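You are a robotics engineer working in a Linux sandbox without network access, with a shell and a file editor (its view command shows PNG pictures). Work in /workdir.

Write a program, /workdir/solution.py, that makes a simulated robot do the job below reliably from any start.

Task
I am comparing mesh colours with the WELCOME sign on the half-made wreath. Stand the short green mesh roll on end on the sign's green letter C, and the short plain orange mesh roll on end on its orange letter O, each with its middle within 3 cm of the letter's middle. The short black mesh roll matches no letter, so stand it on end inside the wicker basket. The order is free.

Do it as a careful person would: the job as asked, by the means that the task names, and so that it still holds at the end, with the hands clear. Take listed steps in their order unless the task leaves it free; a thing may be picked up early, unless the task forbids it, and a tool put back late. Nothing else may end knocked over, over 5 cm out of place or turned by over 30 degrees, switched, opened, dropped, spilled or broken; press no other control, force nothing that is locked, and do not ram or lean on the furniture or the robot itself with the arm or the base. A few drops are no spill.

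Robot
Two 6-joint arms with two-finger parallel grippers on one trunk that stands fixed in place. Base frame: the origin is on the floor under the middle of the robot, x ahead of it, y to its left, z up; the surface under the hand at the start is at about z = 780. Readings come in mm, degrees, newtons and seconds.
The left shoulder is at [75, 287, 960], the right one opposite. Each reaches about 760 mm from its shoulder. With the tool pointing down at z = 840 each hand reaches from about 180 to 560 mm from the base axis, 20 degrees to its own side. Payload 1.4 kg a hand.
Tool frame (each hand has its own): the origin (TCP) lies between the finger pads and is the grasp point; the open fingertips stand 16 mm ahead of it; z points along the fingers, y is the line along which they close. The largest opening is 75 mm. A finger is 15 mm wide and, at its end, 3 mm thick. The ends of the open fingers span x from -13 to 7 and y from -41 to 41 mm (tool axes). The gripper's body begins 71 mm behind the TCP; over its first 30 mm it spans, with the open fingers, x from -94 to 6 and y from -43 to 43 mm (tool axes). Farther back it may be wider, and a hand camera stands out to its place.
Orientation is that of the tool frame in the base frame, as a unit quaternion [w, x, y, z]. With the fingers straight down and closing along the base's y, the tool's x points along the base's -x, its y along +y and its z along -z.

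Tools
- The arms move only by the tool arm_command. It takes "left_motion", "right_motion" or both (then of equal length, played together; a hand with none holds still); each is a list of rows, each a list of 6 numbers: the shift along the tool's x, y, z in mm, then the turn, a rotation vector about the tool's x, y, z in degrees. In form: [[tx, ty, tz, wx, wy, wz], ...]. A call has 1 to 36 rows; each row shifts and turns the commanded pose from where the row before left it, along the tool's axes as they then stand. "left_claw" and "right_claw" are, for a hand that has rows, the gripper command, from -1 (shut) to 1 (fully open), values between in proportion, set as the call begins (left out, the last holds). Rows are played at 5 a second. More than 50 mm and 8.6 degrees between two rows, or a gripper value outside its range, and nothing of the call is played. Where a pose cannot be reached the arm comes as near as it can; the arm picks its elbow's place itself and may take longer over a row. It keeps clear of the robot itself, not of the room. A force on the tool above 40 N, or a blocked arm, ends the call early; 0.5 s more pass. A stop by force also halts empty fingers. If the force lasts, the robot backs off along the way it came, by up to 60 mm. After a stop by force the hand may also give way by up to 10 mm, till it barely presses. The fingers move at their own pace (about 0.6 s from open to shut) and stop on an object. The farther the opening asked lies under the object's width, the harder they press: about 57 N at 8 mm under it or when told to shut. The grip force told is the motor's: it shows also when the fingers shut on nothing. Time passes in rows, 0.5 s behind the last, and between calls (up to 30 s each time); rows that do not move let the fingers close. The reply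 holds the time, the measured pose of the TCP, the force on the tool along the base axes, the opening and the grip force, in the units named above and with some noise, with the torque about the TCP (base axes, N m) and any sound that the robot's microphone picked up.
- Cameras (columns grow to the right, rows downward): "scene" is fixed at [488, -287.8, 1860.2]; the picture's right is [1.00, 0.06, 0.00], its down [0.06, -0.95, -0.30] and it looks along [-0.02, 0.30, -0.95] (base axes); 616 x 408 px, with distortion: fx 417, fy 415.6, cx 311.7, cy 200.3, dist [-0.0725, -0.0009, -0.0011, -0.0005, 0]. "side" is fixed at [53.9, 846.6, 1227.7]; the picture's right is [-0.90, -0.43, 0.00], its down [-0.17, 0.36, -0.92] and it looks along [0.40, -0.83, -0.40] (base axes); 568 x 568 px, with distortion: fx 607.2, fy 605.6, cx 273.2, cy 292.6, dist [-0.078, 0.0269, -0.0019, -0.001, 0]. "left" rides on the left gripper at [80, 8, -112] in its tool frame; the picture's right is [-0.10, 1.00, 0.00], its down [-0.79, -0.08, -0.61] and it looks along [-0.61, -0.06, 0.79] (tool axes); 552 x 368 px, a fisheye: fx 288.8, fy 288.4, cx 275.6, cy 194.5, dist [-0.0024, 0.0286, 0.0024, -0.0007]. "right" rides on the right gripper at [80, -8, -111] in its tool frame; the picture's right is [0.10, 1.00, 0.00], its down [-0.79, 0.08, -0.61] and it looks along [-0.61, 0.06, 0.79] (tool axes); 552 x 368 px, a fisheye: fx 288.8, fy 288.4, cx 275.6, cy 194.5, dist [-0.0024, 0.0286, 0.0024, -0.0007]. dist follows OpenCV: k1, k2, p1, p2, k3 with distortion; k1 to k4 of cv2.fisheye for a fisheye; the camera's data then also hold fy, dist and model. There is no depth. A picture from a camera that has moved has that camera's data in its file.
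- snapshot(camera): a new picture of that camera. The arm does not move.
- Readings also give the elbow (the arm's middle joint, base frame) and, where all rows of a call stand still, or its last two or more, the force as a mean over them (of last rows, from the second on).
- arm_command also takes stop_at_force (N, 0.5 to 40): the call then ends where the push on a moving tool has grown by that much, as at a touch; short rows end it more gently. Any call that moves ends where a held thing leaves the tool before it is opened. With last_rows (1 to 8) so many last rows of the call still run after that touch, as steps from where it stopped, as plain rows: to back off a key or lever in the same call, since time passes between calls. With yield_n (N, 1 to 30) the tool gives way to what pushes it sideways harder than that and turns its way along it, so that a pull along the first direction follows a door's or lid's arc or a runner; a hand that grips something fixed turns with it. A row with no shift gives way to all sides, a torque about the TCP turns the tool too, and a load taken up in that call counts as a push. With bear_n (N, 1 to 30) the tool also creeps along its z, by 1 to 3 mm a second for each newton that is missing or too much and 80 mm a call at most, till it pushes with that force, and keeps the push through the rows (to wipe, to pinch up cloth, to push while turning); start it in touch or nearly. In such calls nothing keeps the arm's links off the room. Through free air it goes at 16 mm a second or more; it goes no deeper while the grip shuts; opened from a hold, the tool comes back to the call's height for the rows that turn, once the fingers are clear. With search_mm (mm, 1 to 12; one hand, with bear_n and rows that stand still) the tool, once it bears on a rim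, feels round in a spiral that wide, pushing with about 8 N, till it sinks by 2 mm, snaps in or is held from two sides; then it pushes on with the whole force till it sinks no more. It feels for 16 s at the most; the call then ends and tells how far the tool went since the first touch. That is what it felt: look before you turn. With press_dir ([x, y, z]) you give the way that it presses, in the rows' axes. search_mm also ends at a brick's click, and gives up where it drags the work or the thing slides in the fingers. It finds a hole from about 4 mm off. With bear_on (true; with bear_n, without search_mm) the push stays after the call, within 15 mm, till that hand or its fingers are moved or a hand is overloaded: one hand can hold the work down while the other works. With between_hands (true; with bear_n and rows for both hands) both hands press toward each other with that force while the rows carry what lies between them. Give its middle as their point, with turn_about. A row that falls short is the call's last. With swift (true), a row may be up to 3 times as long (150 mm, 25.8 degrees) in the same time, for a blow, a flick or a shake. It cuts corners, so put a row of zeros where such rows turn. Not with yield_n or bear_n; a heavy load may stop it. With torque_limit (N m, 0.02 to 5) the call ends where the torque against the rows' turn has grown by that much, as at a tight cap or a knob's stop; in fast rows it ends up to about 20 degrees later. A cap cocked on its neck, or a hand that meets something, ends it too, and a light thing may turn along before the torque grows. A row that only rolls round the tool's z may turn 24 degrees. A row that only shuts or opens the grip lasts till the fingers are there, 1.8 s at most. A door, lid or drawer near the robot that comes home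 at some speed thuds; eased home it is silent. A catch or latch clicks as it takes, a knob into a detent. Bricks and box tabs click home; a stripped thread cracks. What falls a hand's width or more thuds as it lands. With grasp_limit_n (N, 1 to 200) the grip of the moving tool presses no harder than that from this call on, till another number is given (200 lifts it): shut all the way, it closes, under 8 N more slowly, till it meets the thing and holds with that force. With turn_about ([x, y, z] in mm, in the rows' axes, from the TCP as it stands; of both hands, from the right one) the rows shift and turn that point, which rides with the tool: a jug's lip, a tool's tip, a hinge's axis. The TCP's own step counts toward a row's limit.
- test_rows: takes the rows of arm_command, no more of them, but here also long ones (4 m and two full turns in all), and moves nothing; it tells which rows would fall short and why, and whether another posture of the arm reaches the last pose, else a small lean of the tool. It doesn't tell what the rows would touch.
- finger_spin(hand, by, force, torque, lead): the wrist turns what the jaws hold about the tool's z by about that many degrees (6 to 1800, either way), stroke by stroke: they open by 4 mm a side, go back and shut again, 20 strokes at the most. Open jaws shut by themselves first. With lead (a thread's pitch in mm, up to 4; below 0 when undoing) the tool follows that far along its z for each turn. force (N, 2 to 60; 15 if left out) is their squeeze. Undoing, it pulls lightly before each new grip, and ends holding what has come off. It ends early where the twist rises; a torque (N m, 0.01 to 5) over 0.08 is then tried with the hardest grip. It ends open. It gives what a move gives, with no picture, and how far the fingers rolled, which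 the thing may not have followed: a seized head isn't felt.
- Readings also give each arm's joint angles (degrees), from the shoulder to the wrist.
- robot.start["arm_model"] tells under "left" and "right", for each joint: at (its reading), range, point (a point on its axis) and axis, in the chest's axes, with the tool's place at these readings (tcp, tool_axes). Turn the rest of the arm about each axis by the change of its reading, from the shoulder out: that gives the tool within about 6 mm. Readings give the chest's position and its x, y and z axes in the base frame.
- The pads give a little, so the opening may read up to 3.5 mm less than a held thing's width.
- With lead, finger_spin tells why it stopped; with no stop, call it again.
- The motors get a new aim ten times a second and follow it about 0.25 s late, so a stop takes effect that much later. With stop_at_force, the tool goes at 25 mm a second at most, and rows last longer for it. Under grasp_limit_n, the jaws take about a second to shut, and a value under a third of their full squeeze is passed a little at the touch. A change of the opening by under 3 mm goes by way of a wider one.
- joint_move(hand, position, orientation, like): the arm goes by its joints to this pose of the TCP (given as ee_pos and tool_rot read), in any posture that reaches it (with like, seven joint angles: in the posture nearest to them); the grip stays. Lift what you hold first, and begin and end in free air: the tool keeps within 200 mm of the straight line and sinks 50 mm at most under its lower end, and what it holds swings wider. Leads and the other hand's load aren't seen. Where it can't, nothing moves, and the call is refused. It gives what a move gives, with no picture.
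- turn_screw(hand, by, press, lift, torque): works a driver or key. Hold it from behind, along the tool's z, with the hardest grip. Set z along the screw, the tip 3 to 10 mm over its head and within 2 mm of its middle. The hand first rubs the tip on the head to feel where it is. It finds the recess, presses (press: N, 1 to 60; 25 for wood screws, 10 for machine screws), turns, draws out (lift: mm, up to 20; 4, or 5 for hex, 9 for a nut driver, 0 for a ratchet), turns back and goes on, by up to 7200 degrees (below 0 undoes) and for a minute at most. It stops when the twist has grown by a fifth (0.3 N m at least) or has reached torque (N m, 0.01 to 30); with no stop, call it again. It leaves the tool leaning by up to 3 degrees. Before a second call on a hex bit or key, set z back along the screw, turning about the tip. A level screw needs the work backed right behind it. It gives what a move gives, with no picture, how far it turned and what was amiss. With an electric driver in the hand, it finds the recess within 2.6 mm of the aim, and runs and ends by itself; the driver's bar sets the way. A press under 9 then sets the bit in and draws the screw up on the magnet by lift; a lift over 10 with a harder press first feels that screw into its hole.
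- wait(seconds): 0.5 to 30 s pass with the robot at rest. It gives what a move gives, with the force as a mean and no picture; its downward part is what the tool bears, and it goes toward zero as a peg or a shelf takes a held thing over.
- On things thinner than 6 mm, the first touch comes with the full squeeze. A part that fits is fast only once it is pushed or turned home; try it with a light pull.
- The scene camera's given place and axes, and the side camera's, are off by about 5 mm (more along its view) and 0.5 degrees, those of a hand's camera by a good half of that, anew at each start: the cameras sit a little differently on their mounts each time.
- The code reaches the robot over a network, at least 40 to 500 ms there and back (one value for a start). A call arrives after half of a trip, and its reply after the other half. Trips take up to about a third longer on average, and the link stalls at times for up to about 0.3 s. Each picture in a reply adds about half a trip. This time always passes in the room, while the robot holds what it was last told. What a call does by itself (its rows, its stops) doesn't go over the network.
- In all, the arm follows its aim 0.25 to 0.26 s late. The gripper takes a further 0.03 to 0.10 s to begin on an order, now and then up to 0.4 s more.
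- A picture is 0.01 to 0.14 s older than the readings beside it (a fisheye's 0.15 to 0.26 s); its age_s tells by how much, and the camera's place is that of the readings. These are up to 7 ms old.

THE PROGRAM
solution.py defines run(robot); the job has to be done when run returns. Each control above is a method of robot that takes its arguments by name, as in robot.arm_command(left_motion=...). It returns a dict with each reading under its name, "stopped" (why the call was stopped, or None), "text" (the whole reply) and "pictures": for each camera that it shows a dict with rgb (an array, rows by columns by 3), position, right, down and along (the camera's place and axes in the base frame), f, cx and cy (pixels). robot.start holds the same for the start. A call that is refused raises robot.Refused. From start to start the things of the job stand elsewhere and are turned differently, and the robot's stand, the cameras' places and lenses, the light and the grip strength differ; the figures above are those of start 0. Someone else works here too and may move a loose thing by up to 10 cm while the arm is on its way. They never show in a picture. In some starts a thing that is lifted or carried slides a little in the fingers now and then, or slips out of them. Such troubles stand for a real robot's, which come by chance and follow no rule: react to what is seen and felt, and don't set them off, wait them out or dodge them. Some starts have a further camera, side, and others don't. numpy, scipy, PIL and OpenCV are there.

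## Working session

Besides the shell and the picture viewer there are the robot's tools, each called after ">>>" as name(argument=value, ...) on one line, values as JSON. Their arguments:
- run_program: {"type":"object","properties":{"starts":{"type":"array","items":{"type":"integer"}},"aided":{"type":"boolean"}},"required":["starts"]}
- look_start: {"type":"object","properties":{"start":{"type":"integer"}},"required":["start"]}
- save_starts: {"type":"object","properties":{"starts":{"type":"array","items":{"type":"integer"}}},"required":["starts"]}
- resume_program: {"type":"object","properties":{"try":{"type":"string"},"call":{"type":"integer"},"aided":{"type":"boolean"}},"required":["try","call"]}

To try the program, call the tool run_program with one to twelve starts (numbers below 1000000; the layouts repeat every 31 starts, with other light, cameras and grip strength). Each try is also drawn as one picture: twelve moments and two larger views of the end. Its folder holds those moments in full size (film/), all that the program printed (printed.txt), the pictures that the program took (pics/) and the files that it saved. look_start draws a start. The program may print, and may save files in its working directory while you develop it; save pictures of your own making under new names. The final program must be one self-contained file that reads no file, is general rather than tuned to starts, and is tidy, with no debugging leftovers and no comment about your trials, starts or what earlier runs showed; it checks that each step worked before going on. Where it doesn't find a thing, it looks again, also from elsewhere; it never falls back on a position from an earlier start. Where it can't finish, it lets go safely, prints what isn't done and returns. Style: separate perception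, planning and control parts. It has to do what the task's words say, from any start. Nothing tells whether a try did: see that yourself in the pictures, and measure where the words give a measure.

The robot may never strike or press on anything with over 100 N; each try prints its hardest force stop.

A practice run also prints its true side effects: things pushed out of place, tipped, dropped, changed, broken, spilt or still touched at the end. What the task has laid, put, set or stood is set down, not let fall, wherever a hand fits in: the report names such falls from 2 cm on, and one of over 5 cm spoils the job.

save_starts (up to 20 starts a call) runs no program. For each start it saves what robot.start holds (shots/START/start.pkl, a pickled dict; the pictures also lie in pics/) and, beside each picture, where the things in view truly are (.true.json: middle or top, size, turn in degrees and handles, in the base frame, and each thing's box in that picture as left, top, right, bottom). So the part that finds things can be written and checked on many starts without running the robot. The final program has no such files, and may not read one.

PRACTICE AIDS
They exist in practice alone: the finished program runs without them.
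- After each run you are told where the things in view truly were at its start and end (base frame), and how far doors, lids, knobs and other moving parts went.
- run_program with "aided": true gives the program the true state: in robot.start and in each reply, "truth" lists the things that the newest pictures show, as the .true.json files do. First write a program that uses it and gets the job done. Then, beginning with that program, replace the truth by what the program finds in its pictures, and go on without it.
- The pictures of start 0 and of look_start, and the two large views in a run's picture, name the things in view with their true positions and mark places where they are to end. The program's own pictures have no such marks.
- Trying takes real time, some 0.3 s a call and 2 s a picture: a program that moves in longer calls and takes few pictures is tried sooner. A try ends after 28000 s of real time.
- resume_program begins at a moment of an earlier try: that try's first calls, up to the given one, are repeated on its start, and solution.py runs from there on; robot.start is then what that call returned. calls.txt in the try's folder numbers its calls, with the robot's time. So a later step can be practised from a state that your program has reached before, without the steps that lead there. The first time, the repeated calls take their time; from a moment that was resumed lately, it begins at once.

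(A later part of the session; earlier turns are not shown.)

>>> run_program(starts=[224,225,226,227,228,229], aided=true)

```text
start 224: the program ran to its end; ended at 508 s after 259 calls; force stops 0; side effects: narrow roll tipped; picture: runs/018_start224/film.png
truly, at the start (base frame, mm): narrow black mesh roll middle [458.0, 41.0, 850.0], turned -169.0 degrees; basket top [376.0, 377.0, 788.0], turned -66.0 degrees; narrow green mesh roll middle [359.0, -10.0, 850.0], turned -47.0 degrees; welcome sign middle [763.0, 22.0, 801.0], turned -84.0 degrees; narrow orange mesh roll middle [354.0, -225.0, 850.0], turned 91.0 degrees; sign face top [775.0, -99.0, 803.0], turned -85.0 degrees; curl basket middle [376.0, 377.0, 825.0], turned -66.0 degrees; narrow white mesh roll middle [385.0, -407.0, 850.0], turned -90.0 degrees
truly, at the end (base frame, mm): narrow black mesh roll middle [373.0, 373.0, 858.0], turned -151.0 degrees; basket top [376.0, 377.0, 788.0], turned -66.0 degrees; narrow green mesh roll middle [402.0, 84.0, 850.0], turned -113.0 degrees; welcome sign middle [764.0, 23.0, 801.0], turned -85.0 degrees; narrow orange mesh roll middle [777.0, -51.0, 873.0], turned 67.0 degrees; sign face top [776.0, -98.0, 803.0], turned -85.0 degrees; narrow white mesh roll middle [385.0, -407.0, 850.0], turned -90.0 degrees; curl basket middle [376.0, 377.0, 825.0], turned -66.0 degrees; tied mesh curl middle [802.0, 195.0, 832.0], its own corners [[799.0, 222.0, 834.0], [833.0, 212.0, 832.0], [824.0, 186.0, 828.0], [773.0, 166.0, 819.0]], 100% lying open; tied mesh curl middle [810.0, 106.0, 814.0], its own corners [[823.0, 95.0, 810.0], [822.0, 136.0, 813.0], [806.0, 131.0, 812.0], [795.0, 77.0, 810.0]], 100% lying open; tied mesh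 curl middle [779.0, 259.0, 824.0], its own corners [[761.0, 319.0, 802.0], [827.0, 232.0, 826.0], [812.0, 216.0, 824.0], [723.0, 273.0, 812.0]], 84% lying open; tied mesh curl middle [817.0, 171.0, 871.0], its own corners [[783.0, 158.0, 878.0], [824.0, 210.0, 853.0], [841.0, 197.0, 862.0], [805.0, 146.0, 887.0]], 31% lying open; tied mesh curl middle [820.0, 141.0, 840.0], its own corners [[814.0, 98.0, 825.0], [839.0, 179.0, 834.0], [833.0, 179.0, 832.0], [797.0, 105.0, 826.0]], 56% lying open
DROP at [685.7  28.7 917.  -31.6   9.5  33.6]
While moving the green roll: it is no longer in the fingers.
While moving the green roll: the planned grasp does not suit how things now stand.
Stopped: there is no free way for the left arm.
Not done: the green roll was not seen standing on the letter C.
cpu 169 s, 113 pictures

start 225: the program ran to its end; ended at 481 s after 239 calls; force stops 0; side effects: none; picture: runs/018_start225/film.png
truly, at the start (base frame, mm): narrow black mesh roll middle [495.0, -29.0, 850.0], turned -59.0 degrees; basket top [376.0, 251.0, 788.0], turned 61.0 degrees; narrow green mesh roll middle [334.0, -33.0, 850.0], turned -70.0 degrees; welcome sign middle [763.0, -28.0, 801.0], turned -84.0 degrees; narrow orange mesh roll middle [446.0, -255.0, 850.0], turned -89.0 degrees; sign face top [774.0, -149.0, 803.0], turned -85.0 degrees; curl basket middle [376.0, 251.0, 825.0], turned 61.0 degrees; narrow white mesh roll middle [385.0, -451.0, 850.0], turned -90.0 degrees
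truly, at the end (base frame, mm): narrow black mesh roll middle [361.0, 224.0, 858.0], turned -122.0 degrees; basket top [376.0, 251.0, 788.0], turned 61.0 degrees; narrow green mesh roll middle [753.0, -20.0, 873.0], turned -53.0 degrees; welcome sign middle [763.0, -28.0, 801.0], turned -84.0 degrees; narrow orange mesh roll middle [768.0, -103.0, 873.0], turned -77.0 degrees; sign face top [774.0, -149.0, 803.0], turned -85.0 degrees; narrow white mesh roll middle [385.0, -451.0, 850.0], turned -90.0 degrees; curl basket middle [376.0, 251.0, 825.0], turned 61.0 degrees
DROP at [ 447.3  110.2 1001.1  -36.    -5.3   77.3]
While moving the black roll: it is no longer in the fingers.
Done: all three rolls stand in their places.
cpu 170 s, 104 pictures

start 226: the program ran to its end; ended at 1015 s after 456 calls; force stops 0; side effects: narrow roll tipped; narrow black mesh roll was let fall 3 cm into its place; picture: runs/018_start226/film.png
truly, at the start (base frame, mm): narrow black mesh roll middle [490.0, 173.0, 850.0], turned -26.0 degrees; basket top [692.0, 298.0, 788.0], turned -102.0 degrees; narrow green mesh roll middle [489.0, -84.0, 851.0], turned -57.0 degrees; welcome sign middle [802.0, -135.0, 801.0], turned -129.0 degrees; narrow orange mesh roll middle [359.0, 32.0, 850.0], turned -49.0 degrees; sign face top [725.0, -229.0, 803.0], turned -130.0 degrees; narrow white mesh roll middle [194.0, -209.0, 850.0], turned -135.0 degrees; small bowl middle [269.0, -523.0, 801.0], turned -135.0 degrees; plywood plaque middle [481.0, -509.0, 783.0], turned -131.0 degrees; bead jar lid middle [290.0, -651.0, 859.0], turned -135.0 degrees; bead jar middle [290.0, -651.0, 821.0], turned -135.0 degrees; paint dish middle [407.0, -633.0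, 793.0], turned -135.0 degrees; sponge middle [170.0, -651.0, 796.0]
truly, at the end (base frame, mm): narrow black mesh roll middle [527.0, 259.0, 851.0], turned -24.0 degrees; basket top [692.0, 298.0, 788.0], turned -102.0 degrees; narrow green mesh roll middle [814.0, -123.0, 873.0], turned -82.0 degrees; welcome sign middle [802.0, -135.0, 801.0], turned -129.0 degrees; narrow orange mesh roll middle [760.0, -194.0, 873.0], turned -73.0 degrees; sign face top [725.0, -229.0, 803.0], turned -130.0 degrees; narrow white mesh roll middle [194.0, -209.0, 850.0], turned -135.0 degrees; small bowl middle [269.0, -523.0, 801.0], turned -135.0 degrees; bead jar lid middle [290.0, -651.0, 859.0], turned -135.0 degrees; plywood plaque middle [481.0, -509.0, 783.0], turned -131.0 degrees; bead jar middle [290.0, -651.0, 821.0], turned -135.0 degrees
DROP at [527.5 263.2 917.   -4.2   1.5  83.3]
While moving the black roll: it is no longer in the fingers.
While moving the black roll: the planned grasp does not suit how things now stand.
While moving the black roll: the planned grasp does not suit how things now stand.
While moving the black roll: the planned grasp does not suit how things now stand.
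While moving the black roll: the planned grasp does not suit how things now stand.
While moving the black roll: the planned grasp does not suit how things now stand.
While moving the black roll: the planned grasp does not suit how things now stand.
While moving the black roll: the planned grasp does not suit how things now stand.
While moving the black roll: the planned grasp does not suit how things now stand.
While moving the black roll: the planned grasp does not suit how things now stand.
While moving the black roll: the planned grasp does not suit how things now stand.
While moving the black roll: the planned grasp does not suit how things now stand.
Not done: the black roll was not seen standing in the basket.
cpu 398 s, 229 pictures

start 227: the program ran to its end; ended at 1169 s after 508 calls; force stops 0; side effects: narrow roll tipped; narrow roll was dropped, not set down; narrow black mesh roll was let fall 15 cm into its place; picture: runs/018_start227/film.png
truly, at the start (base frame, mm): narrow black mesh roll middle [363.0, -249.0, 850.0], turned 97.0 degrees; basket top [425.0, 84.0, 788.0], turned 127.0 degrees; narrow green mesh roll middle [464.0, -265.0, 850.0], turned 90.0 degrees; welcome sign middle [813.0, -178.0, 801.0], turned -84.0 degrees; narrow orange mesh roll middle [352.0, -372.0, 850.0], turned 20.0 degrees; sign face top [824.0, -299.0, 803.0], turned -85.0 degrees; curl basket middle [425.0, 84.0, 825.0], turned 127.0 degrees; narrow white mesh roll middle [435.0, -662.0, 850.0], turned -90.0 degrees
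truly, at the end (base frame, mm): narrow black mesh roll middle [455.0, 57.0, 816.0], turned 118.0 degrees; basket top [427.0, 85.0, 788.0], turned 127.0 degrees; narrow green mesh roll middle [464.0, -265.0, 850.0], turned 90.0 degrees; welcome sign middle [813.0, -178.0, 801.0], turned -84.0 degrees; narrow orange mesh roll middle [352.0, -372.0, 850.0], turned 20.0 degrees; sign face top [824.0, -299.0, 803.0], turned -85.0 degrees; curl basket middle [427.0, 85.0, 825.0], turned 127.0 degrees; narrow white mesh roll middle [435.0, -662.0, 850.0], turned -90.0 degrees
DROP at [ 374.9   20.1 1020.8   45.6    2.5   72.5]
While moving the black roll: it is no longer in the fingers.
While moving the black roll: the planned grasp does not suit how things now stand.
While moving the black roll: it does not show where it is expected.
While moving the black roll: the planned grasp does not suit how things now stand.
While moving the black roll: it does not show where it is expected.
While moving the black roll: it does not show where it is expected.
While moving the black roll: it does not show where it is expected.
While moving the black roll: it does not show where it is expected.
While moving the black roll: it does not show where it is expected.
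While moving the black roll: the planned grasp does not suit how things now stand.
While moving the black roll: it does not show where it is expected.
While moving the black roll: it does not show where it is expected.
While moving the black roll: the planned grasp does not suit how things now stand.
While moving the black roll: it does not show where it is expected.
Not done: the green roll was not seen standing on the letter C.
Not done: the orange roll was not seen standing on the letter O.
Not done: the black roll was not seen standing in the basket.
cpu 471 s, 235 pictures

start 228: the program ran to its end; ended at 500 s after 239 calls; force stops 0; side effects: narrow roll tipped; picture: runs/018_start228/film.png
truly, at the start (base frame, mm): narrow black mesh roll middle [413.0, 324.0, 850.0], turned 105.0 degrees; basket top [332.0, 651.0, 788.0], turned 97.0 degrees; narrow green mesh roll middle [295.0, 201.0, 850.0], turned -132.0 degrees; welcome sign middle [763.0, 172.0, 801.0], turned -84.0 degrees; narrow orange mesh roll middle [385.0, 108.0, 850.0], turned -90.0 degrees; sign face top [775.0, 51.0, 803.0], turned -85.0 degrees; narrow white mesh roll middle [385.0, -122.0, 850.0], turned -90.0 degrees; curl basket middle [332.0, 651.0, 825.0], turned 97.0 degrees; small bowl middle [660.0, -480.0, 801.0], turned -90.0 degrees; plywood plaque middle [800.0, -320.0, 783.0], turned -86.0 degrees; bead jar lid middle [765.0, -555.0, 859.0], turned -90.0 degrees; sponge middle [680.0, -640.0, 796.0]
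truly, at the end (base frame, mm): narrow black mesh roll middle [330.0, 642.0, 858.0], turned 153.0 degrees; narrow green mesh roll middle [764.0, 184.0, 873.0], turned -72.0 degrees; welcome sign middle [763.0, 172.0, 801.0], turned -84.0 degrees; narrow orange mesh roll middle [768.0, 96.0, 873.0], turned 130.0 degrees; sign face top [775.0, 51.0, 803.0], turned -85.0 degrees; narrow white mesh roll middle [385.0, -122.0, 850.0], turned -90.0 degrees; curl basket middle [332.0, 651.0, 825.0], turned 97.0 degrees
DROP at [493.4  88.6 931.7  17.5  -6.2  37. ]
While moving the orange roll: it is no longer in the fingers.
Done: all three rolls stand in their places.
cpu 154 s, 104 pictures

start 229: the program ran to its end; ended at 726 s after 343 calls; force stops 0; side effects: narrow roll tipped; picture: runs/018_start229/film.png
truly, at the start (base frame, mm): narrow black mesh roll middle [349.0, 121.0, 850.0], turned -174.0 degrees; basket top [425.0, 341.0, 788.0], turned 75.0 degrees; narrow green mesh roll middle [419.0, -78.0, 850.0], turned 19.0 degrees; welcome sign middle [763.0, 72.0, 801.0], turned -84.0 degrees; narrow orange mesh roll middle [455.0, -248.0, 850.0], turned -88.0 degrees; sign face top [774.0, -49.0, 803.0], turned -85.0 degrees; narrow white mesh roll middle [385.0, -359.0, 850.0], turned -90.0 degrees; curl basket middle [425.0, 341.0, 825.0], turned 75.0 degrees
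truly, at the end (base frame, mm): narrow black mesh roll middle [422.0, 337.0, 858.0], turned -138.0 degrees; basket top [425.0, 341.0, 788.0], turned 75.0 degrees; narrow green mesh roll middle [761.0, 81.0, 873.0], turned 7.0 degrees; welcome sign middle [763.0, 72.0, 801.0], turned -84.0 degrees; narrow orange mesh roll middle [777.0, -4.0, 873.0], turned -63.0 degrees; sign face top [775.0, -49.0, 803.0], turned -85.0 degrees; narrow white mesh roll middle [385.0, -359.0, 850.0], turned -90.0 degrees; curl basket middle [425.0, 341.0, 825.0], turned 75.0 degrees
DROP at [497.8 -56.8 929.3 -36.   -5.9  36.9]
While moving the green roll: it is no longer in the fingers.
Done: all three rolls stand in their places.
cpu 191 s, 144 pictures
```

```bash
cd /workdir; f(){ cut -d'|' -f1 runs/018_start$1/out.txt | sed -n '/DROP/,$p' | sed "s/\(survey\|glance\) \(\[[^]]*\]\).*\($2 \[[^]]*\]\( LYING [-0-9]*\)\?\).*/\1 \2 \3/" | cut -c1-170 | head -$3; }; f 224 green 40; echo; f 226 black 16; echo; f 227 black 24
```

```text
DROP at [685.7  28.7 917.  -31.6   9.5  33.6]
175 glance [] white [ 0.  -0.5  0. ] orange [ 2.3 -4.   3. ] black [1.2 2.7 1.4] basket [-1.4 -2.  -1.6] sign [  2.7  -1.  -84.4] 
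177  hold [0. 0. 0.] best [-32.5  -0.6  -0.4] 0.21 old -0.01
While moving the green roll: it is no longer in the fingers.
192 survey [] green [ 1.1 -3.4 -3.8] LYING 125
194 PLAN green left 31.2 [676.3  46.3 822.2 -55.4  16.9  41.1] [391.6  89.6 890.   54.    0.  130. ] False [-108.2 -362.5]
200 glance [] green [ 1.1 -3.4 -3.8] LYING 125
202  close pick green 0.76 moved 14.9 [ 9.3  1.6 10.9] tilt [-0.   0.2 -0.3] err [12.7  0.5  7.2]
While moving the green roll: the planned grasp does not suit how things now stand.
216 survey [] green [  7.7 -10.1   7.2] LYING 125
218 PLAN green left 25.9 [683.5  39.9 833.1 -55.6  22.7  40.8] [392.4  88.8 890.   54.    0.  130. ] False [-107.3 -361.7]
224 glance [] green [  7.7 -10.1   7.2] LYING 125
226  close pick green 0.70 moved 10.5 [-7.8  1.1 -0.8] tilt [ 0.   0.5 -2. ] err [4.9 1.6 6.4]
229  close pick green 0.67 moved 5.1 [-0.8  2.2 -2.6] tilt [-0.  -0.3  1.3] err [4.1 3.8 3.8]
236  close pick green 0.64 moved 23.0 [-4.5 -7.  -0.2] tilt [ 1.3 12.  -0.2] err [-1.2 -2.6  3.6]
242  hold [0. 0. 0.] best [ 0.4 -0.4  0.8] 0.90 old 0.90
248 glance [] white [ 0.  -0.5  0. ] orange [ 1.3 -4.   3. ] black [1.2 2.7 1.4] basket [-1.4 -2.  -1.6] sign [  1.7  -2.  -84.4] 
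250  hold [0. 0. 0.] best [ 4.1 -8.6 17.2] 0.80 old 0.77
255  hold [0. 0. 0.] best [ 4.1 -8.6 17.2] 0.76 old 0.73
259  close confirm green 0.67 moved 10.7 [-6.2 -6.5 -1. ] tilt [ 1.1 -0.8 -0. ] err [-3.1  2.1 11.5]
Stopped: there is no free way for the left arm.
Not done: the green roll was not seen standing on the letter C.

DROP at [527.5 263.2 917.   -4.2   1.5  83.3]
168 glance [] white [ 418.5 -388.5    0. ] green [-2.4  2.1  7.5] orange [2.  3.  7.2] basket [-7.4  3.9 -1.4] sign [   2.4    4.5 -128.8] 
170  hold [0. 0. 0.] best [-37.8  12.2 -10.6] 0.19 old -0.03
While moving the black roll: it is no longer in the fingers.
184 survey [] black [-36.8   9.3  14.7]
186 PLAN black left 2.3 [486.3 267.4 905.8  -6.    1.8  46.6] [679.6 301.9 898.   -0.    0.   45. ] True [-261.9 -364.2]
192 glance [] black [-36.8   9.3  14.7]
194  close pick black 0.58 moved 35.5 [ 31.8  -2.6 -12.7] tilt [0.2 0.9 0. ] err [-5.7  2.6  2. ]
While moving the black roll: the planned grasp does not suit how things now stand.
208 survey [] black [-36.5   9.3  14.9]
210 PLAN black left 2.3 [486.  267.3 905.9  -6.    2.1  46. ] [679.6 301.9 898.   -0.    0.   45. ] True [-261.9 -364.2]
216 glance [] black [-36.5   9.3  14.9]
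218  close pick black 0.48 moved 31.8 [ 27.6  -4.7 -13.4] tilt [-0.2  0.6  0. ] err [-9.7  0.7  1.4]
While moving the black roll: the planned grasp does not suit how things now stand.
232 survey [] black [-35.1   9.   14.2]
234 PLAN black left 2.3 [488.  267.  905.3  -6.    2.1  46.8] [679.6 301.9 898.   -0.    0.   45. ] True [-261.9 -364.2]

DROP at [ 374.9   20.1 1020.8   45.6    2.5   72.5]
80 glance [] green [ 7.2 -0.  -1.8] orange [ 6.6 -2.7 -2.4] white [7.5 2.  0. ] basket [ 5.9  0.1 -0.7] sign [ 10.5  -0.7 -84.8] 
82  hold [-0.3 -0.8 -0.6] best [-25.7  -3.2  10.4] 0.24 old 0.09
While moving the black roll: it is no longer in the fingers.
96 survey [] black [9.6 0.6 2. ] LYING 28
98 PLAN black right 14.3 [428.4  38.1 815.8  28.7  -4.4  63.9] [412.6 113.6 898.  -60.    0.  150. ] True [-323.6 -380.8]
104 glance [] black [9.6 0.6 2. ] LYING 28
106  close pick black 0.70 moved 10.8 [ 9.   0.5 -1.2] tilt [-0.  -1.4  0. ] err [17.7 -3.7  0.8]
109  close pick black 0.50 moved 22.3 [20.2 -0.5 -1.1] tilt [-0.  -1.7 -0.2] err [38.  -3.8 -0.3]
While moving the black roll: the planned grasp does not suit how things now stand.
124 survey [] black [9.5 0.8 1.3] LYING 29
126 PLAN black right 14.1 [428.4  38.1 815.3  29.1  -4.8  64.2] [412.6 113.6 898.  -60.    0.  150. ] True [-323.6 -380.8]
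132 glance [] black [9.5 0.8 1.3] LYING 29
134  close pick black 0.65 moved 14.3 [12.4  0.2 -0.7] tilt [ 0.  -1.4  0.4] err [21.2 -3.8  0.6]
137  close pick black 0.58 moved 13.9 [11.9 -2.2  0.4] tilt [ 0.  -1.4  0.5] err [33.2 -5.5  1. ]
141  close pick black 0.26 None None
While moving the black roll: it does not show where it is expected.
156 survey [] black [9.4 0.7 1.9] LYING 29
158 PLAN black right 14.3 [428.3  38.1 815.5  28.9  -4.6  63.7] [412.6 113.6 898.  -60.    0.  150. ] True [-323.6 -380.8]
164 glance [] black [9.4 0.7 1.9] LYING 29
166  close pick black 0.73 moved 11.7 [10.   0.6 -0.9] tilt [ 0.  -1.3  0.3] err [18.7 -3.3  1. ]
169  close pick black 0.54 moved 18.9 [14.8 -1.4 -4.7] tilt [-0.2 -0.9 -2.5] err [33.6 -4.3 -3.7]
While moving the black roll: the planned grasp does not suit how things now stand.
184 survey [] black [10.   0.2  2.9] LYING 27
```

```bash
cd /workdir && wc -l parts/* && cat build.sh && cat parts/0_model.py parts/1a_view.py
```

```text
  302 parts/0_model.py
  174 parts/1a_view.py
  281 parts/1b_things.py
  144 parts/1c_eyes.py
  377 parts/2_planning.py
  138 parts/3_control.py
  197 parts/4_job.py
 1613 total
#!/bin/bash
cd /workdir; cat parts/*.py "$@" > solution.py; python3 -c "import solution"; wc -l solution.py
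"""Stand the green and the orange mesh roll on the C and the O of the WELCOME sign,
and the black one in the wicker basket.

The program loops: look at the table, choose the easiest roll that is not in its place,
move it, and look again. Parts: model, perception, planning, control, job.
Lengths are in mm, angles in degrees, places in the robot's base frame.
"""
from contextlib import suppress
from dataclasses import dataclass, field, replace
from functools import partial
from itertools import product

import cv2
import numpy as np
from scipy.ndimage import maximum_filter1d
from scipy.optimize import least_squares
from scipy.sparse.csgraph import dijkstra
from scipy.spatial import Delaunay
from scipy.spatial.transform import Rotation

# --------------------------------------------------------------------------------------
# Model: the things and the robot
# --------------------------------------------------------------------------------------

UP = np.array([0.0, 0.0, 1.0])
CORNERS = np.array([[1, -1], [-1, -1], [-1, 1], [1, 1]])
TABLE_Z = 780.0
TABLE_MIDDLE = np.array([565.0, 0.0])    # of the part that the arms reach
ROLL_RADIUS, ROLL_LENGTH = 27.5, 140.0

SIGN_Z = TABLE_Z + 22
SIGN_HALF = np.array([238.0, 76.0])
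# The middles of the letters in the sign's own frame: x along the word, y to the letters' heads.
LETTERS = np.array([[64.2 * i, 1.55 * i * i] for i in range(-3, 4)])
LETTER_OF = {"green": LETTERS["WELCOME".index("C")], "orange": LETTERS["WELCOME".index("O")]}

BASKET_FLOOR_Z, BASKET_RIM_Z = TABLE_Z + 8, TABLE_Z + 90
BASKET_RIM_HALF, BASKET_FOOT_HALF = np.array([130.0, 100.0]), np.array([112.0, 82.0])
BASKET_WALL = 12.0

ERRANDS = {"green": "on the letter C", "orange": "on the letter O", "black": "in the basket"}

HANDS = ("left", "right")
OPEN_WIDTH = 75.0


class Trouble(Exception):
    """A step did not work out as planned."""


def turn(axis, degrees):
    """Rotation matrices about coordinate axis 0, 1 or 2."""
    angle = np.radians(degrees)
    i, j = (axis + 1) % 3, (axis + 2) % 3
    matrix = np.zeros(np.shape(angle) + (3, 3))
    matrix[..., axis, axis] = 1
    matrix[..., i, i] = matrix[..., j, j] = np.cos(angle)
    matrix[..., j, i] = np.sin(angle)
    matrix[..., i, j] = -np.sin(angle)
    return matrix


def norm(vectors):
    return np.sqrt(np.einsum("...i,...i", vectors, vectors))


def unit(vectors):
    return vectors / (norm(vectors)[..., None] + 1e-12)


def wrap(degrees):
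    return (degrees + 180) % 360 - 180


def atan2(y, x):
    return np.degrees(np.arctan2(y, x))


def ramp(value, low, high):
    return np.clip((value - low) / (high - low), 0, 1)


def lattice(half_x, half_y, step):
    """A grid of points centred on zero, as rows by columns by 2."""
    xs, ys = (step * np.arange(-(half // step), half // step + 1) for half in (half_x, half_y))
    return np.stack(np.meshgrid(xs, ys), -1).astype(float)


def cube(half):
    """All whole-numbered points in space with coordinates from -half to half."""
    return np.indices((2 * half + 1,) * 3).reshape(3, -1).T - float(half)


def at_height(xy, z):
    return np.concatenate([xy, np.broadcast_to(z, xy.shape[:-1])[..., None]], -1)


def swing(start, end):
    """The smallest rotation that takes one unit vector to another."""
    cross = np.cross(start, end)
    return Rotation.from_rotvec(unit(cross) * np.arctan2(norm(cross), start @ end)).as_matrix()


def tool_axes(pose):
    """A pose is (x, y, z, heading, lean, pitch): pitch 0 is level, 90 fingers down,
    and lean is the slope of the line along which the fingers close."""
    return turn(2, pose[..., 3]) @ turn(0, pose[..., 4]) @ turn(1, 90 + pose[..., 5])


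def as_pose(position, axes):
    heading = atan2(-axes[..., 0, 1], axes[..., 1, 1])
    lean = np.degrees(np.arcsin(np.clip(axes[..., 2, 1], -1, 1)))
    pitch = atan2(-axes[..., 2, 2], -axes[..., 2, 0])
    return np.concatenate([position, np.stack([heading, lean, pitch], -1)], -1)


def raised(pose, height):
    return pose + np.multiply.outer(height, [0, 0, 1, 0, 0, 0])


@dataclass
class Roll:
    centre: np.ndarray
    axis: np.ndarray

    @classmethod
    def of(cls, guess):
        return cls(guess[:3], unit(guess[3:]))

    @classmethod
    def on_end(cls, xy, surface_z, axis=UP):
        foot = np.array([xy[0], xy[1], surface_z + ROLL_RADIUS * norm(axis[:2])])
        return cls(foot + axis * ROLL_LENGTH / 2, axis)

    @classmethod
    def lying(cls, xy, surface_z, heading):
        return cls(np.array([xy[0], xy[1], surface_z + ROLL_RADIUS]), turn(2, heading)[:, 0])

    @property
    def guess(self):
        return np.append(self.centre, self.axis)

    @property
    def stands(self):
        return abs(self.axis[2]) > 0.9

    @property
    def foot(self):
        return self.centre - np.copysign(ROLL_LENGTH / 2, self.axis[2]) * self.axis

    @property
    def hull(self):
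        """Points whose convex hull covers the roll."""
        rim = (ROLL_RADIUS + 3) * turn(2, np.arange(0, 360, 30.0))[:, :, 0] @ swing(UP, self.axis).T
        return np.vstack([self.centre + rim + end * ROLL_LENGTH / 2 * self.axis for end in (-1, 1)])

    def settled(self):
        """The roll after it is let go: one that leans a little rights itself."""
        foot = self.foot
        return Roll.on_end(foot, foot[2] - ROLL_RADIUS * norm(self.axis[:2])) if self.stands else self

    def distance_to(self, other):
        """How far an end of this roll is at most from the other's."""
        return norm(self.centre - other.centre) + ROLL_LENGTH / 2 * norm(np.cross(self.axis, other.axis))

    def in_tool(self, pose):
        axes = tool_axes(pose)
        return Roll((self.centre - pose[:3]) @ axes, self.axis @ axes)

    def from_tool(self, pose):
        axes = tool_axes(pose)
        return Roll(pose[:3] + axes @ self.centre, axes @ self.axis)


@dataclass
class Frame:
    """Where the sign or the basket is on the table."""
    origin: np.ndarray
    yaw: float

    def to_base(self, xy):
        return self.origin + xy @ turn(2, self.yaw)[:2, :2].T

    def points(self, xy, z):
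        return at_height(self.to_base(xy), z)

    def to_own(self, points):
        return (points[..., :2] - self.origin) @ turn(2, self.yaw)[:2, :2]


@dataclass
class World:
    sign: Frame = None
    basket: Frame = None
    rolls: dict = field(default_factory=dict)

    def without(self, colour):
        return replace(self, rolls={c: roll for c, roll in self.rolls.items() if c != colour})

    def surface_z(self, points):
        """The height of what a roll at these places rests on."""
        z = np.full(points.shape[:-1], TABLE_Z)
        for frame, half, top in ((self.sign, SIGN_HALF, SIGN_Z),
                                 (self.basket, BASKET_FOOT_HALF, BASKET_FLOOR_Z)):
            if frame is not None:
                z = np.where((np.abs(frame.to_own(points)) < half).all(-1), top, z)
        return z


class Chain:
    """One arm's kinematics and shape.

    Joints: base yaw, shoulder, elbow, wrist pitch, wrist yaw, wrist roll.
    """
    SHOULDER, UPPER_ARM = np.array([20.0, 0, 0]), np.array([0, 0, 264.0])
    FOREARM, WRIST, HAND = np.array([-60.0, 0, 245]), np.array([0, 0, 74.0]), np.array([44, 0, 166.3])
    # The elbow stays a little bent, since the arm is unsteady at full stretch.
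    LOWEST, HIGHEST = np.array([-120, -84, 34, -85, -85, -114]), np.array([120, 114, 172, 85, 85, 114])
    LEEWAY = 1.5
    ARM_RADIUS = 38.0
    # Balls that cover a finger (x, z, radius) and the gripper with its camera (x, y, z, radius).
    FINGER = np.array([[-3, 12, 4], [3, -10, 6], [-28, -10, 5], [-2, -32, 10], [-55, -32, 8],
                       [-6, -52, 14], [-45, -52, 12], [-85, -55, 10]], float)
    GRIPPER = np.array([[-15, -25, -78, 22], [-15, 25, -78, 22], [-70, -25, -82, 26],
                        [-70, 25, -82, 26], [-44, 0, -115, 32], [-44, 0, -165, 34], [10, 0, -122, 8],
                        [35, 0, -122, 10], [60, 0, -122, 12], [87, 0, -119, 21]], float)

    def __init__(self, hand, offsets=0.0, shift=0.0):
        """The arm's joints truly stand `offsets` from their readings, and all of it `shift` away."""
        self.side = 1 if hand == "left" else -1
        self.base = np.array([60.0, 300.0 * self.side, 960.0]) + shift
        self.offsets = offsets

    def links(self, q):
        """The joints' places from the shoulder to the TCP, the wrist's axes and the tool's."""
        q = q + self.offsets
        plane = turn(2, q[..., 0])
        slopes = np.cumsum(q[..., 1:4], -1)
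        places = [self.base + plane @ self.SHOULDER]
        for i, link in enumerate((self.UPPER_ARM, self.FOREARM, self.WRIST)):
            wrist = plane @ turn(1, slopes[..., i])
            places.append(places[-1] + wrist @ link)
        tool = wrist @ turn(0, -q[..., 4]) @ turn(2, q[..., 5])
        return places + [places[-1] + tool @ self.HAND], wrist, tool

    def joints(self, pose):
        """The joint angles for poses, and the degrees left to the nearest limit."""
        tool = tool_axes(pose)
        centre = pose[..., :3] - tool @ self.HAND - self.base
        yaw = atan2(centre[..., 1], centre[..., 0])
        local = turn(2, -yaw) @ tool
        slope = 90 + atan2(-local[..., 2, 2], local[..., 0, 2])
        wrist = turn(1, slope) @ self.WRIST
        out = norm(centre[..., :2]) - self.SHOULDER[0] - wrist[..., 0]
        up = centre[..., 2] - wrist[..., 2]
        upper, fore = norm(self.UPPER_ARM), norm(self.FOREARM)
        bend = np.arccos(np.clip((out**2 + up**2 - upper**2 - fore**2) / (2 * upper * fore), -1, 1))
        shoulder = atan2(out, up) - atan2(fore * np.sin(bend), upper + fore * np.cos(bend))
        elbow = np.degrees(bend) - atan2(self.FOREARM[0], self.FOREARM[2])
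        q = np.stack([yaw, shoulder, elbow, slope - shoulder - elbow,
                      np.degrees(np.arcsin(np.clip(local[..., 1, 2], -1, 1))),
                      atan2(local[..., 1, 0], local[..., 1, 1])], -1) - self.offsets
        return q, np.minimum(q - self.LOWEST, self.HIGHEST - q).min(-1)

    def pose(self, q):
        places, _, tool = self.links(q)
        return as_pose(places[-1], tool)

    def from_reading(self, angles):
        a, s = angles, self.side
        return np.array([-s * a[0], a[1], a[3], a[4], s * (a[5] - 90), -s * a[6]])

    def to_reading(self, q):
        s = self.side
        return np.array([-s * q[0], q[1], 0, q[2], q[3], 90 + s * q[4], -s * q[5]])

    def balls(self, q, width, load=None):
        """Centres and radii of balls that cover the arm and the roll it holds (in tool axes)."""
        (shoulder, elbow, pitch_joint, yaw_joint, tcp), wrist, tool = self.links(q)
        x, z, radius = self.FINGER.T
        hand = [np.column_stack([x, s * (width / 2 + radius), z, radius]) for s in (-1, 1)]
        hand.append(self.GRIPPER)
        if load is not None:
            along = np.linspace(-1, 1, 5)[:, None] * (ROLL_LENGTH / 2 - ROLL_RADIUS)
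            hand.append(np.column_stack([load.centre + along * load.axis, np.full(5, ROLL_RADIUS)]))
        hand = np.vstack(hand)
        arm = [yaw_joint - 62 * wrist[..., 0]]
        arm += [pitch_joint + t * (elbow - pitch_joint) for t in np.linspace(0, 1, 6)]
        arm += [elbow + t * (shoulder - elbow) for t in (0.2, 0.4, 0.6)]
        centres = tcp[..., None, :] + hand[:, :3] @ np.swapaxes(tool, -1, -2)
        return (np.concatenate([centres, np.stack(arm, -2)], -2),
                np.concatenate([hand[:, 3], np.full(len(arm), self.ARM_RADIUS)]))

    def hulls(self, q, width):
        """Sets of points whose convex hulls cover the arm, closely so at the fingers."""
        places, _, tool = self.links(q)
        finger = np.array([[9, -2, 19], [9, 5, 19], [-17, -3, 3], [-94, -3, -60], [8, 21, -50], [-20, 27, -72]])
        parts = [(finger + [0, width / 2, 0]) * [1, s, 1] for s in (-1, 1)]
        parts.append(np.array([[x, y, z] for x in (-94, 6) for y in (-45, 45) for z in (-68, -130)]))
        centres, radii = (part[2 * len(self.FINGER) + 4:] for part in self.balls(q, width))
        return [places[-1] + part @ tool.T for part in parts] + [
            centre + 1.2 * radius * unit(cube(1)) for centre, radius in zip(centres, radii)]


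# --------------------------------------------------------------------------------------
# Perception: pictures and the sign
# --------------------------------------------------------------------------------------

def tones(rgb):
    """Brightness, red over green and green over blue, all as logarithms."""
    red, green, blue = cv2.split(np.log(np.float32(rgb) + 8))
    return cv2.merge([(red + green + blue) / 3, red - green, green - blue])


def read(image, pixels):
    """The image's values at a 2D array of pixels; NaN outside the picture."""
    return cv2.remap(image, np.float32(pixels), None, cv2.INTER_LINEAR, borderValue=(np.nan,) * 4)


@dataclass
class Camera:
    """A lens, its place, and its axes (columns: the picture's right, its down, the view)."""
    lens: dict
    position: np.ndarray
    axes: np.ndarray

    @classmethod
    def of(cls, picture):
        axes = np.column_stack([picture[key] for key in ("right", "down", "along")])
        return cls(picture, np.array(picture["position"], float), axes)

    def moved(self, shift, rotation=np.eye(3)):
        return Camera(self.lens, shift + rotation @ self.position, rotation @ self.axes)

    def rays(self, points):
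        return unit((points - self.position) @ self.axes)

    def pixels(self, points):
        x, y, z = np.moveaxis(np.float32(self.rays(points)), -1, 0)
        lens, k = self.lens, np.float32([*self.lens.get("dist", ()), 0, 0, 0, 0, 0])
        if lens.get("model") == "fisheye":
            across = np.hypot(x, y) + 1e-9
            angle = np.arctan2(across, z)
            scale = angle * np.polyval([k[3], k[2], k[1], k[0], 1], angle ** 2) / across
            u, v, in_front = x * scale, y * scale, z > 0.1
        else:
            x, y = x / np.maximum(z, 0.4), y / np.maximum(z, 0.4)
            r2 = x * x + y * y
            scale = np.polyval([k[4], k[1], k[0], 1], r2) + 2 * (k[2] * y + k[3] * x)
            u, v, in_front = x * scale + k[3] * r2, y * scale + k[2] * r2, z > 0.55
        u = np.where(in_front, lens["f"] * u + lens["cx"], -1e4)
        return np.float32(np.stack([u, lens.get("fy", lens["f"]) * v + lens["cy"]], -1))


class View:
    """A picture with its camera. What lies behind the given hulls in it is unknown."""

    def __init__(self, rgb, camera, hulls, veil=0):
        self.rgb, self.camera, self.tones, self.maps = rgb, camera, tones(rgb), {}
        self.veil = np.zeros(rgb.shape[:2] + (1,), np.float32) + veil
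        for pixels in map(camera.pixels, hulls):
            if np.abs(pixels).max() < 5000:
                cv2.fillConvexPoly(self.veil, cv2.convexHull(np.int32(pixels.round())), np.nan)

    def without(self, hulls):
        return View(self.rgb, self.camera, hulls, self.veil)

    def sample(self, image, points):
        return read(image, self.camera.pixels(points))

    def features(self, kind):
        """An image of the likeness to a kind of thing, and of the tones."""
        if kind not in self.maps:
            self.maps[kind] = np.float32(np.dstack([likeness(self.tones, kind), self.tones]) + self.veil)
        return self.maps[kind]

    def pixel_size(self, points):
        return norm(points - self.camera.position) / self.camera.lens["f"]

    def plan_view(self, points):
        """The tones at a grid of points, with the unknown ones made neutral."""
        values = self.sample(self.tones + self.veil, points)
        return np.where(np.isnan(values), self.tones.mean((0, 1)), values)


def draw_sign():
    """The print of the sign at 1 mm a pixel, rows along the sign's y, the C in the middle."""
    orange, cream, purple, green = (235, 155, 90), (234, 218, 190), (205, 158, 208), (180, 192, 110)
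    oval = turn(2, np.arange(45, 406, 15.0))[:, :2, 0] * [14.5, 19.5]
    e = [(11, 20), (-11, 20), (-11, 0), (6, 0), (-11, 0), (-11, -20), (11, -20)]
    strokes = ([(-19, 20), (-9, -20), (0, 19), (9, -20), (19, 20)], e, [(-10, 20), (-10, -20), (11, -20)],
               oval[:19] * [1.2, 1] + [4, 0], oval, [(-16, -20), (-16, 20), (0, -5), (16, 20), (16, -20)], e)
    flag = [(-29, 42), (29, 42), (29, -25), (0, -50), (-29, -25)]
    image = np.full((121, 461, 3), (168, 112, 95), np.uint8)
    for middle, colour, stroke in zip(LETTERS, (orange, cream, purple, green) * 2, strokes):
        frame = Frame(middle + [230, 60], middle[0] / 33)
        outline, letter = (np.int32(16 * frame.to_base(np.array(shape))) for shape in (flag, stroke))
        cv2.fillPoly(image, [outline], colour, cv2.LINE_AA, 4)
        cv2.polylines(image, [letter], False, (70, 55, 45), 5, cv2.LINE_AA, 4)
    return tones(cv2.GaussianBlur(image, (0, 0), 2))


SIGN_PRINT = draw_sign()
SIGN_SHOWS = 0.2    # the least score of a true match


def correlate(image, pattern):
    return cv2.matchTemplate(image, np.ascontiguousarray(pattern), cv2.TM_CCOEFF_NORMED)


def peak(scores):
    """The best of a grid of scores, and its offset in steps from the middle of the grid."""
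    _, best, _, (x, y) = cv2.minMaxLoc(scores)
    near = np.pad(scores, 1, "edge")[y:y + 3, x:x + 3]
    finer = [(a - c) / (2 * (a - 2 * b + c) - 1e-9) for a, b, c in (near[1], near[:, 1])]
    return best, np.add([x, y], finer) - (np.array(scores.shape[::-1]) - 1) / 2


def search_sign(views, near, reach=0, half_turn=0):
    """The sign's best match within a distance and a turn of a frame: its score and its rough frame."""
    pattern, found = cv2.blur(SIGN_PRINT, (15, 15))[::5, ::5], []
    for yaw in near.yaw + np.arange(-half_turn, half_turn + 1, 6):
        frame = Frame(near.origin, yaw)
        points = frame.points(lattice(230 + reach, 60 + reach, 5), SIGN_Z)
        matches = [correlate(cv2.blur(view.plan_view(points), (3, 3)), pattern) for view in views]
        score, offset = peak((np.maximum(matches, 0) ** 2).sum(0))
        found.append((score, Frame(frame.to_base(5 * offset), yaw)))
    return max(found, key=lambda item: item[0])


def turn_to_sign(view, sign):
    """The view's camera, turned by up to some degrees so that the sign shows about where it is."""
    camera = view.camera
    turns = Rotation.from_rotvec(1.25 * cube(8), degrees=True).as_matrix()
    offsets = sign.points(lattice(230, 60, 10).reshape(-1, 2), SIGN_Z) - camera.position
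    seen = view.sample(cv2.GaussianBlur(view.tones, (0, 0), 2.5), camera.position + offsets @ turns)
    seen = np.where(np.isnan(seen), view.tones.mean((0, 1)), seen)
    seen = unit((seen - seen.mean(1, keepdims=True)).reshape(len(turns), -1))
    scores = seen @ cv2.blur(SIGN_PRINT, (15, 15))[::10, ::10].ravel()
    return replace(camera, axes=turns[scores.argmax()] @ camera.axes)


def sight_letters(view, sign, reach):
    """The numbers of the letters that show near their places, and the points where they show."""
    numbers, points = [], []
    for number, middle in enumerate(LETTERS):
        pattern = cv2.getRectSubPix(cv2.blur(SIGN_PRINT[..., 0], (5, 5)), (53, 59), middle + [230, 60])
        image = view.plan_view(sign.points(middle + lattice(26 + reach, 29 + reach, 1), SIGN_Z))
        score, offset = peak(correlate(cv2.blur(image[..., 0], (5, 5)), pattern))
        hidden = np.isnan(view.sample(view.veil, sign.points(middle + offset + lattice(20, 20, 10), SIGN_Z)))
        if score > 0.7 and np.abs(offset).max() < reach - 1 and not hidden.any():
            numbers.append(number)
            points.append(sign.points(middle + offset, SIGN_Z))
    return np.array(numbers, int), np.reshape(points, (-1, 3))


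def fit_sign(views, near):
    """The sign's frame from a rough one and the letters that show."""
    sightings = [(view.camera, *sight_letters(view, near, 16)) for view in views]

    def misfits(x):
        letters = Frame(near.origin + x[:2], near.yaw + x[2]).points(LETTERS, SIGN_Z)
        misses = [camera.rays(letters[numbers]) - camera.rays(points) for camera, numbers, points in sightings]
        return np.append(np.degrees(np.vstack(misses)) / 0.4, x / [10, 10, 3])

    x = least_squares(misfits, np.zeros(3), loss="soft_l1").x
    return Frame(near.origin + x[:2], near.yaw + x[2])


def follow_sign(world, views):
    """Bring the sign's place up to date if another is clearly better, and tell whether it shows."""
    score, rough = search_sign(views, world.sign, 130, 36)
    DBG.append([(0, score), (0, search_sign(views, world.sign)[0])])
    if score > max(SIGN_SHOWS, 2 * search_sign(views, world.sign)[0]) and norm(rough.origin - world.sign.origin) > 30:
        world.sign = fit_sign(views, rough)
    return score > SIGN_SHOWS
```

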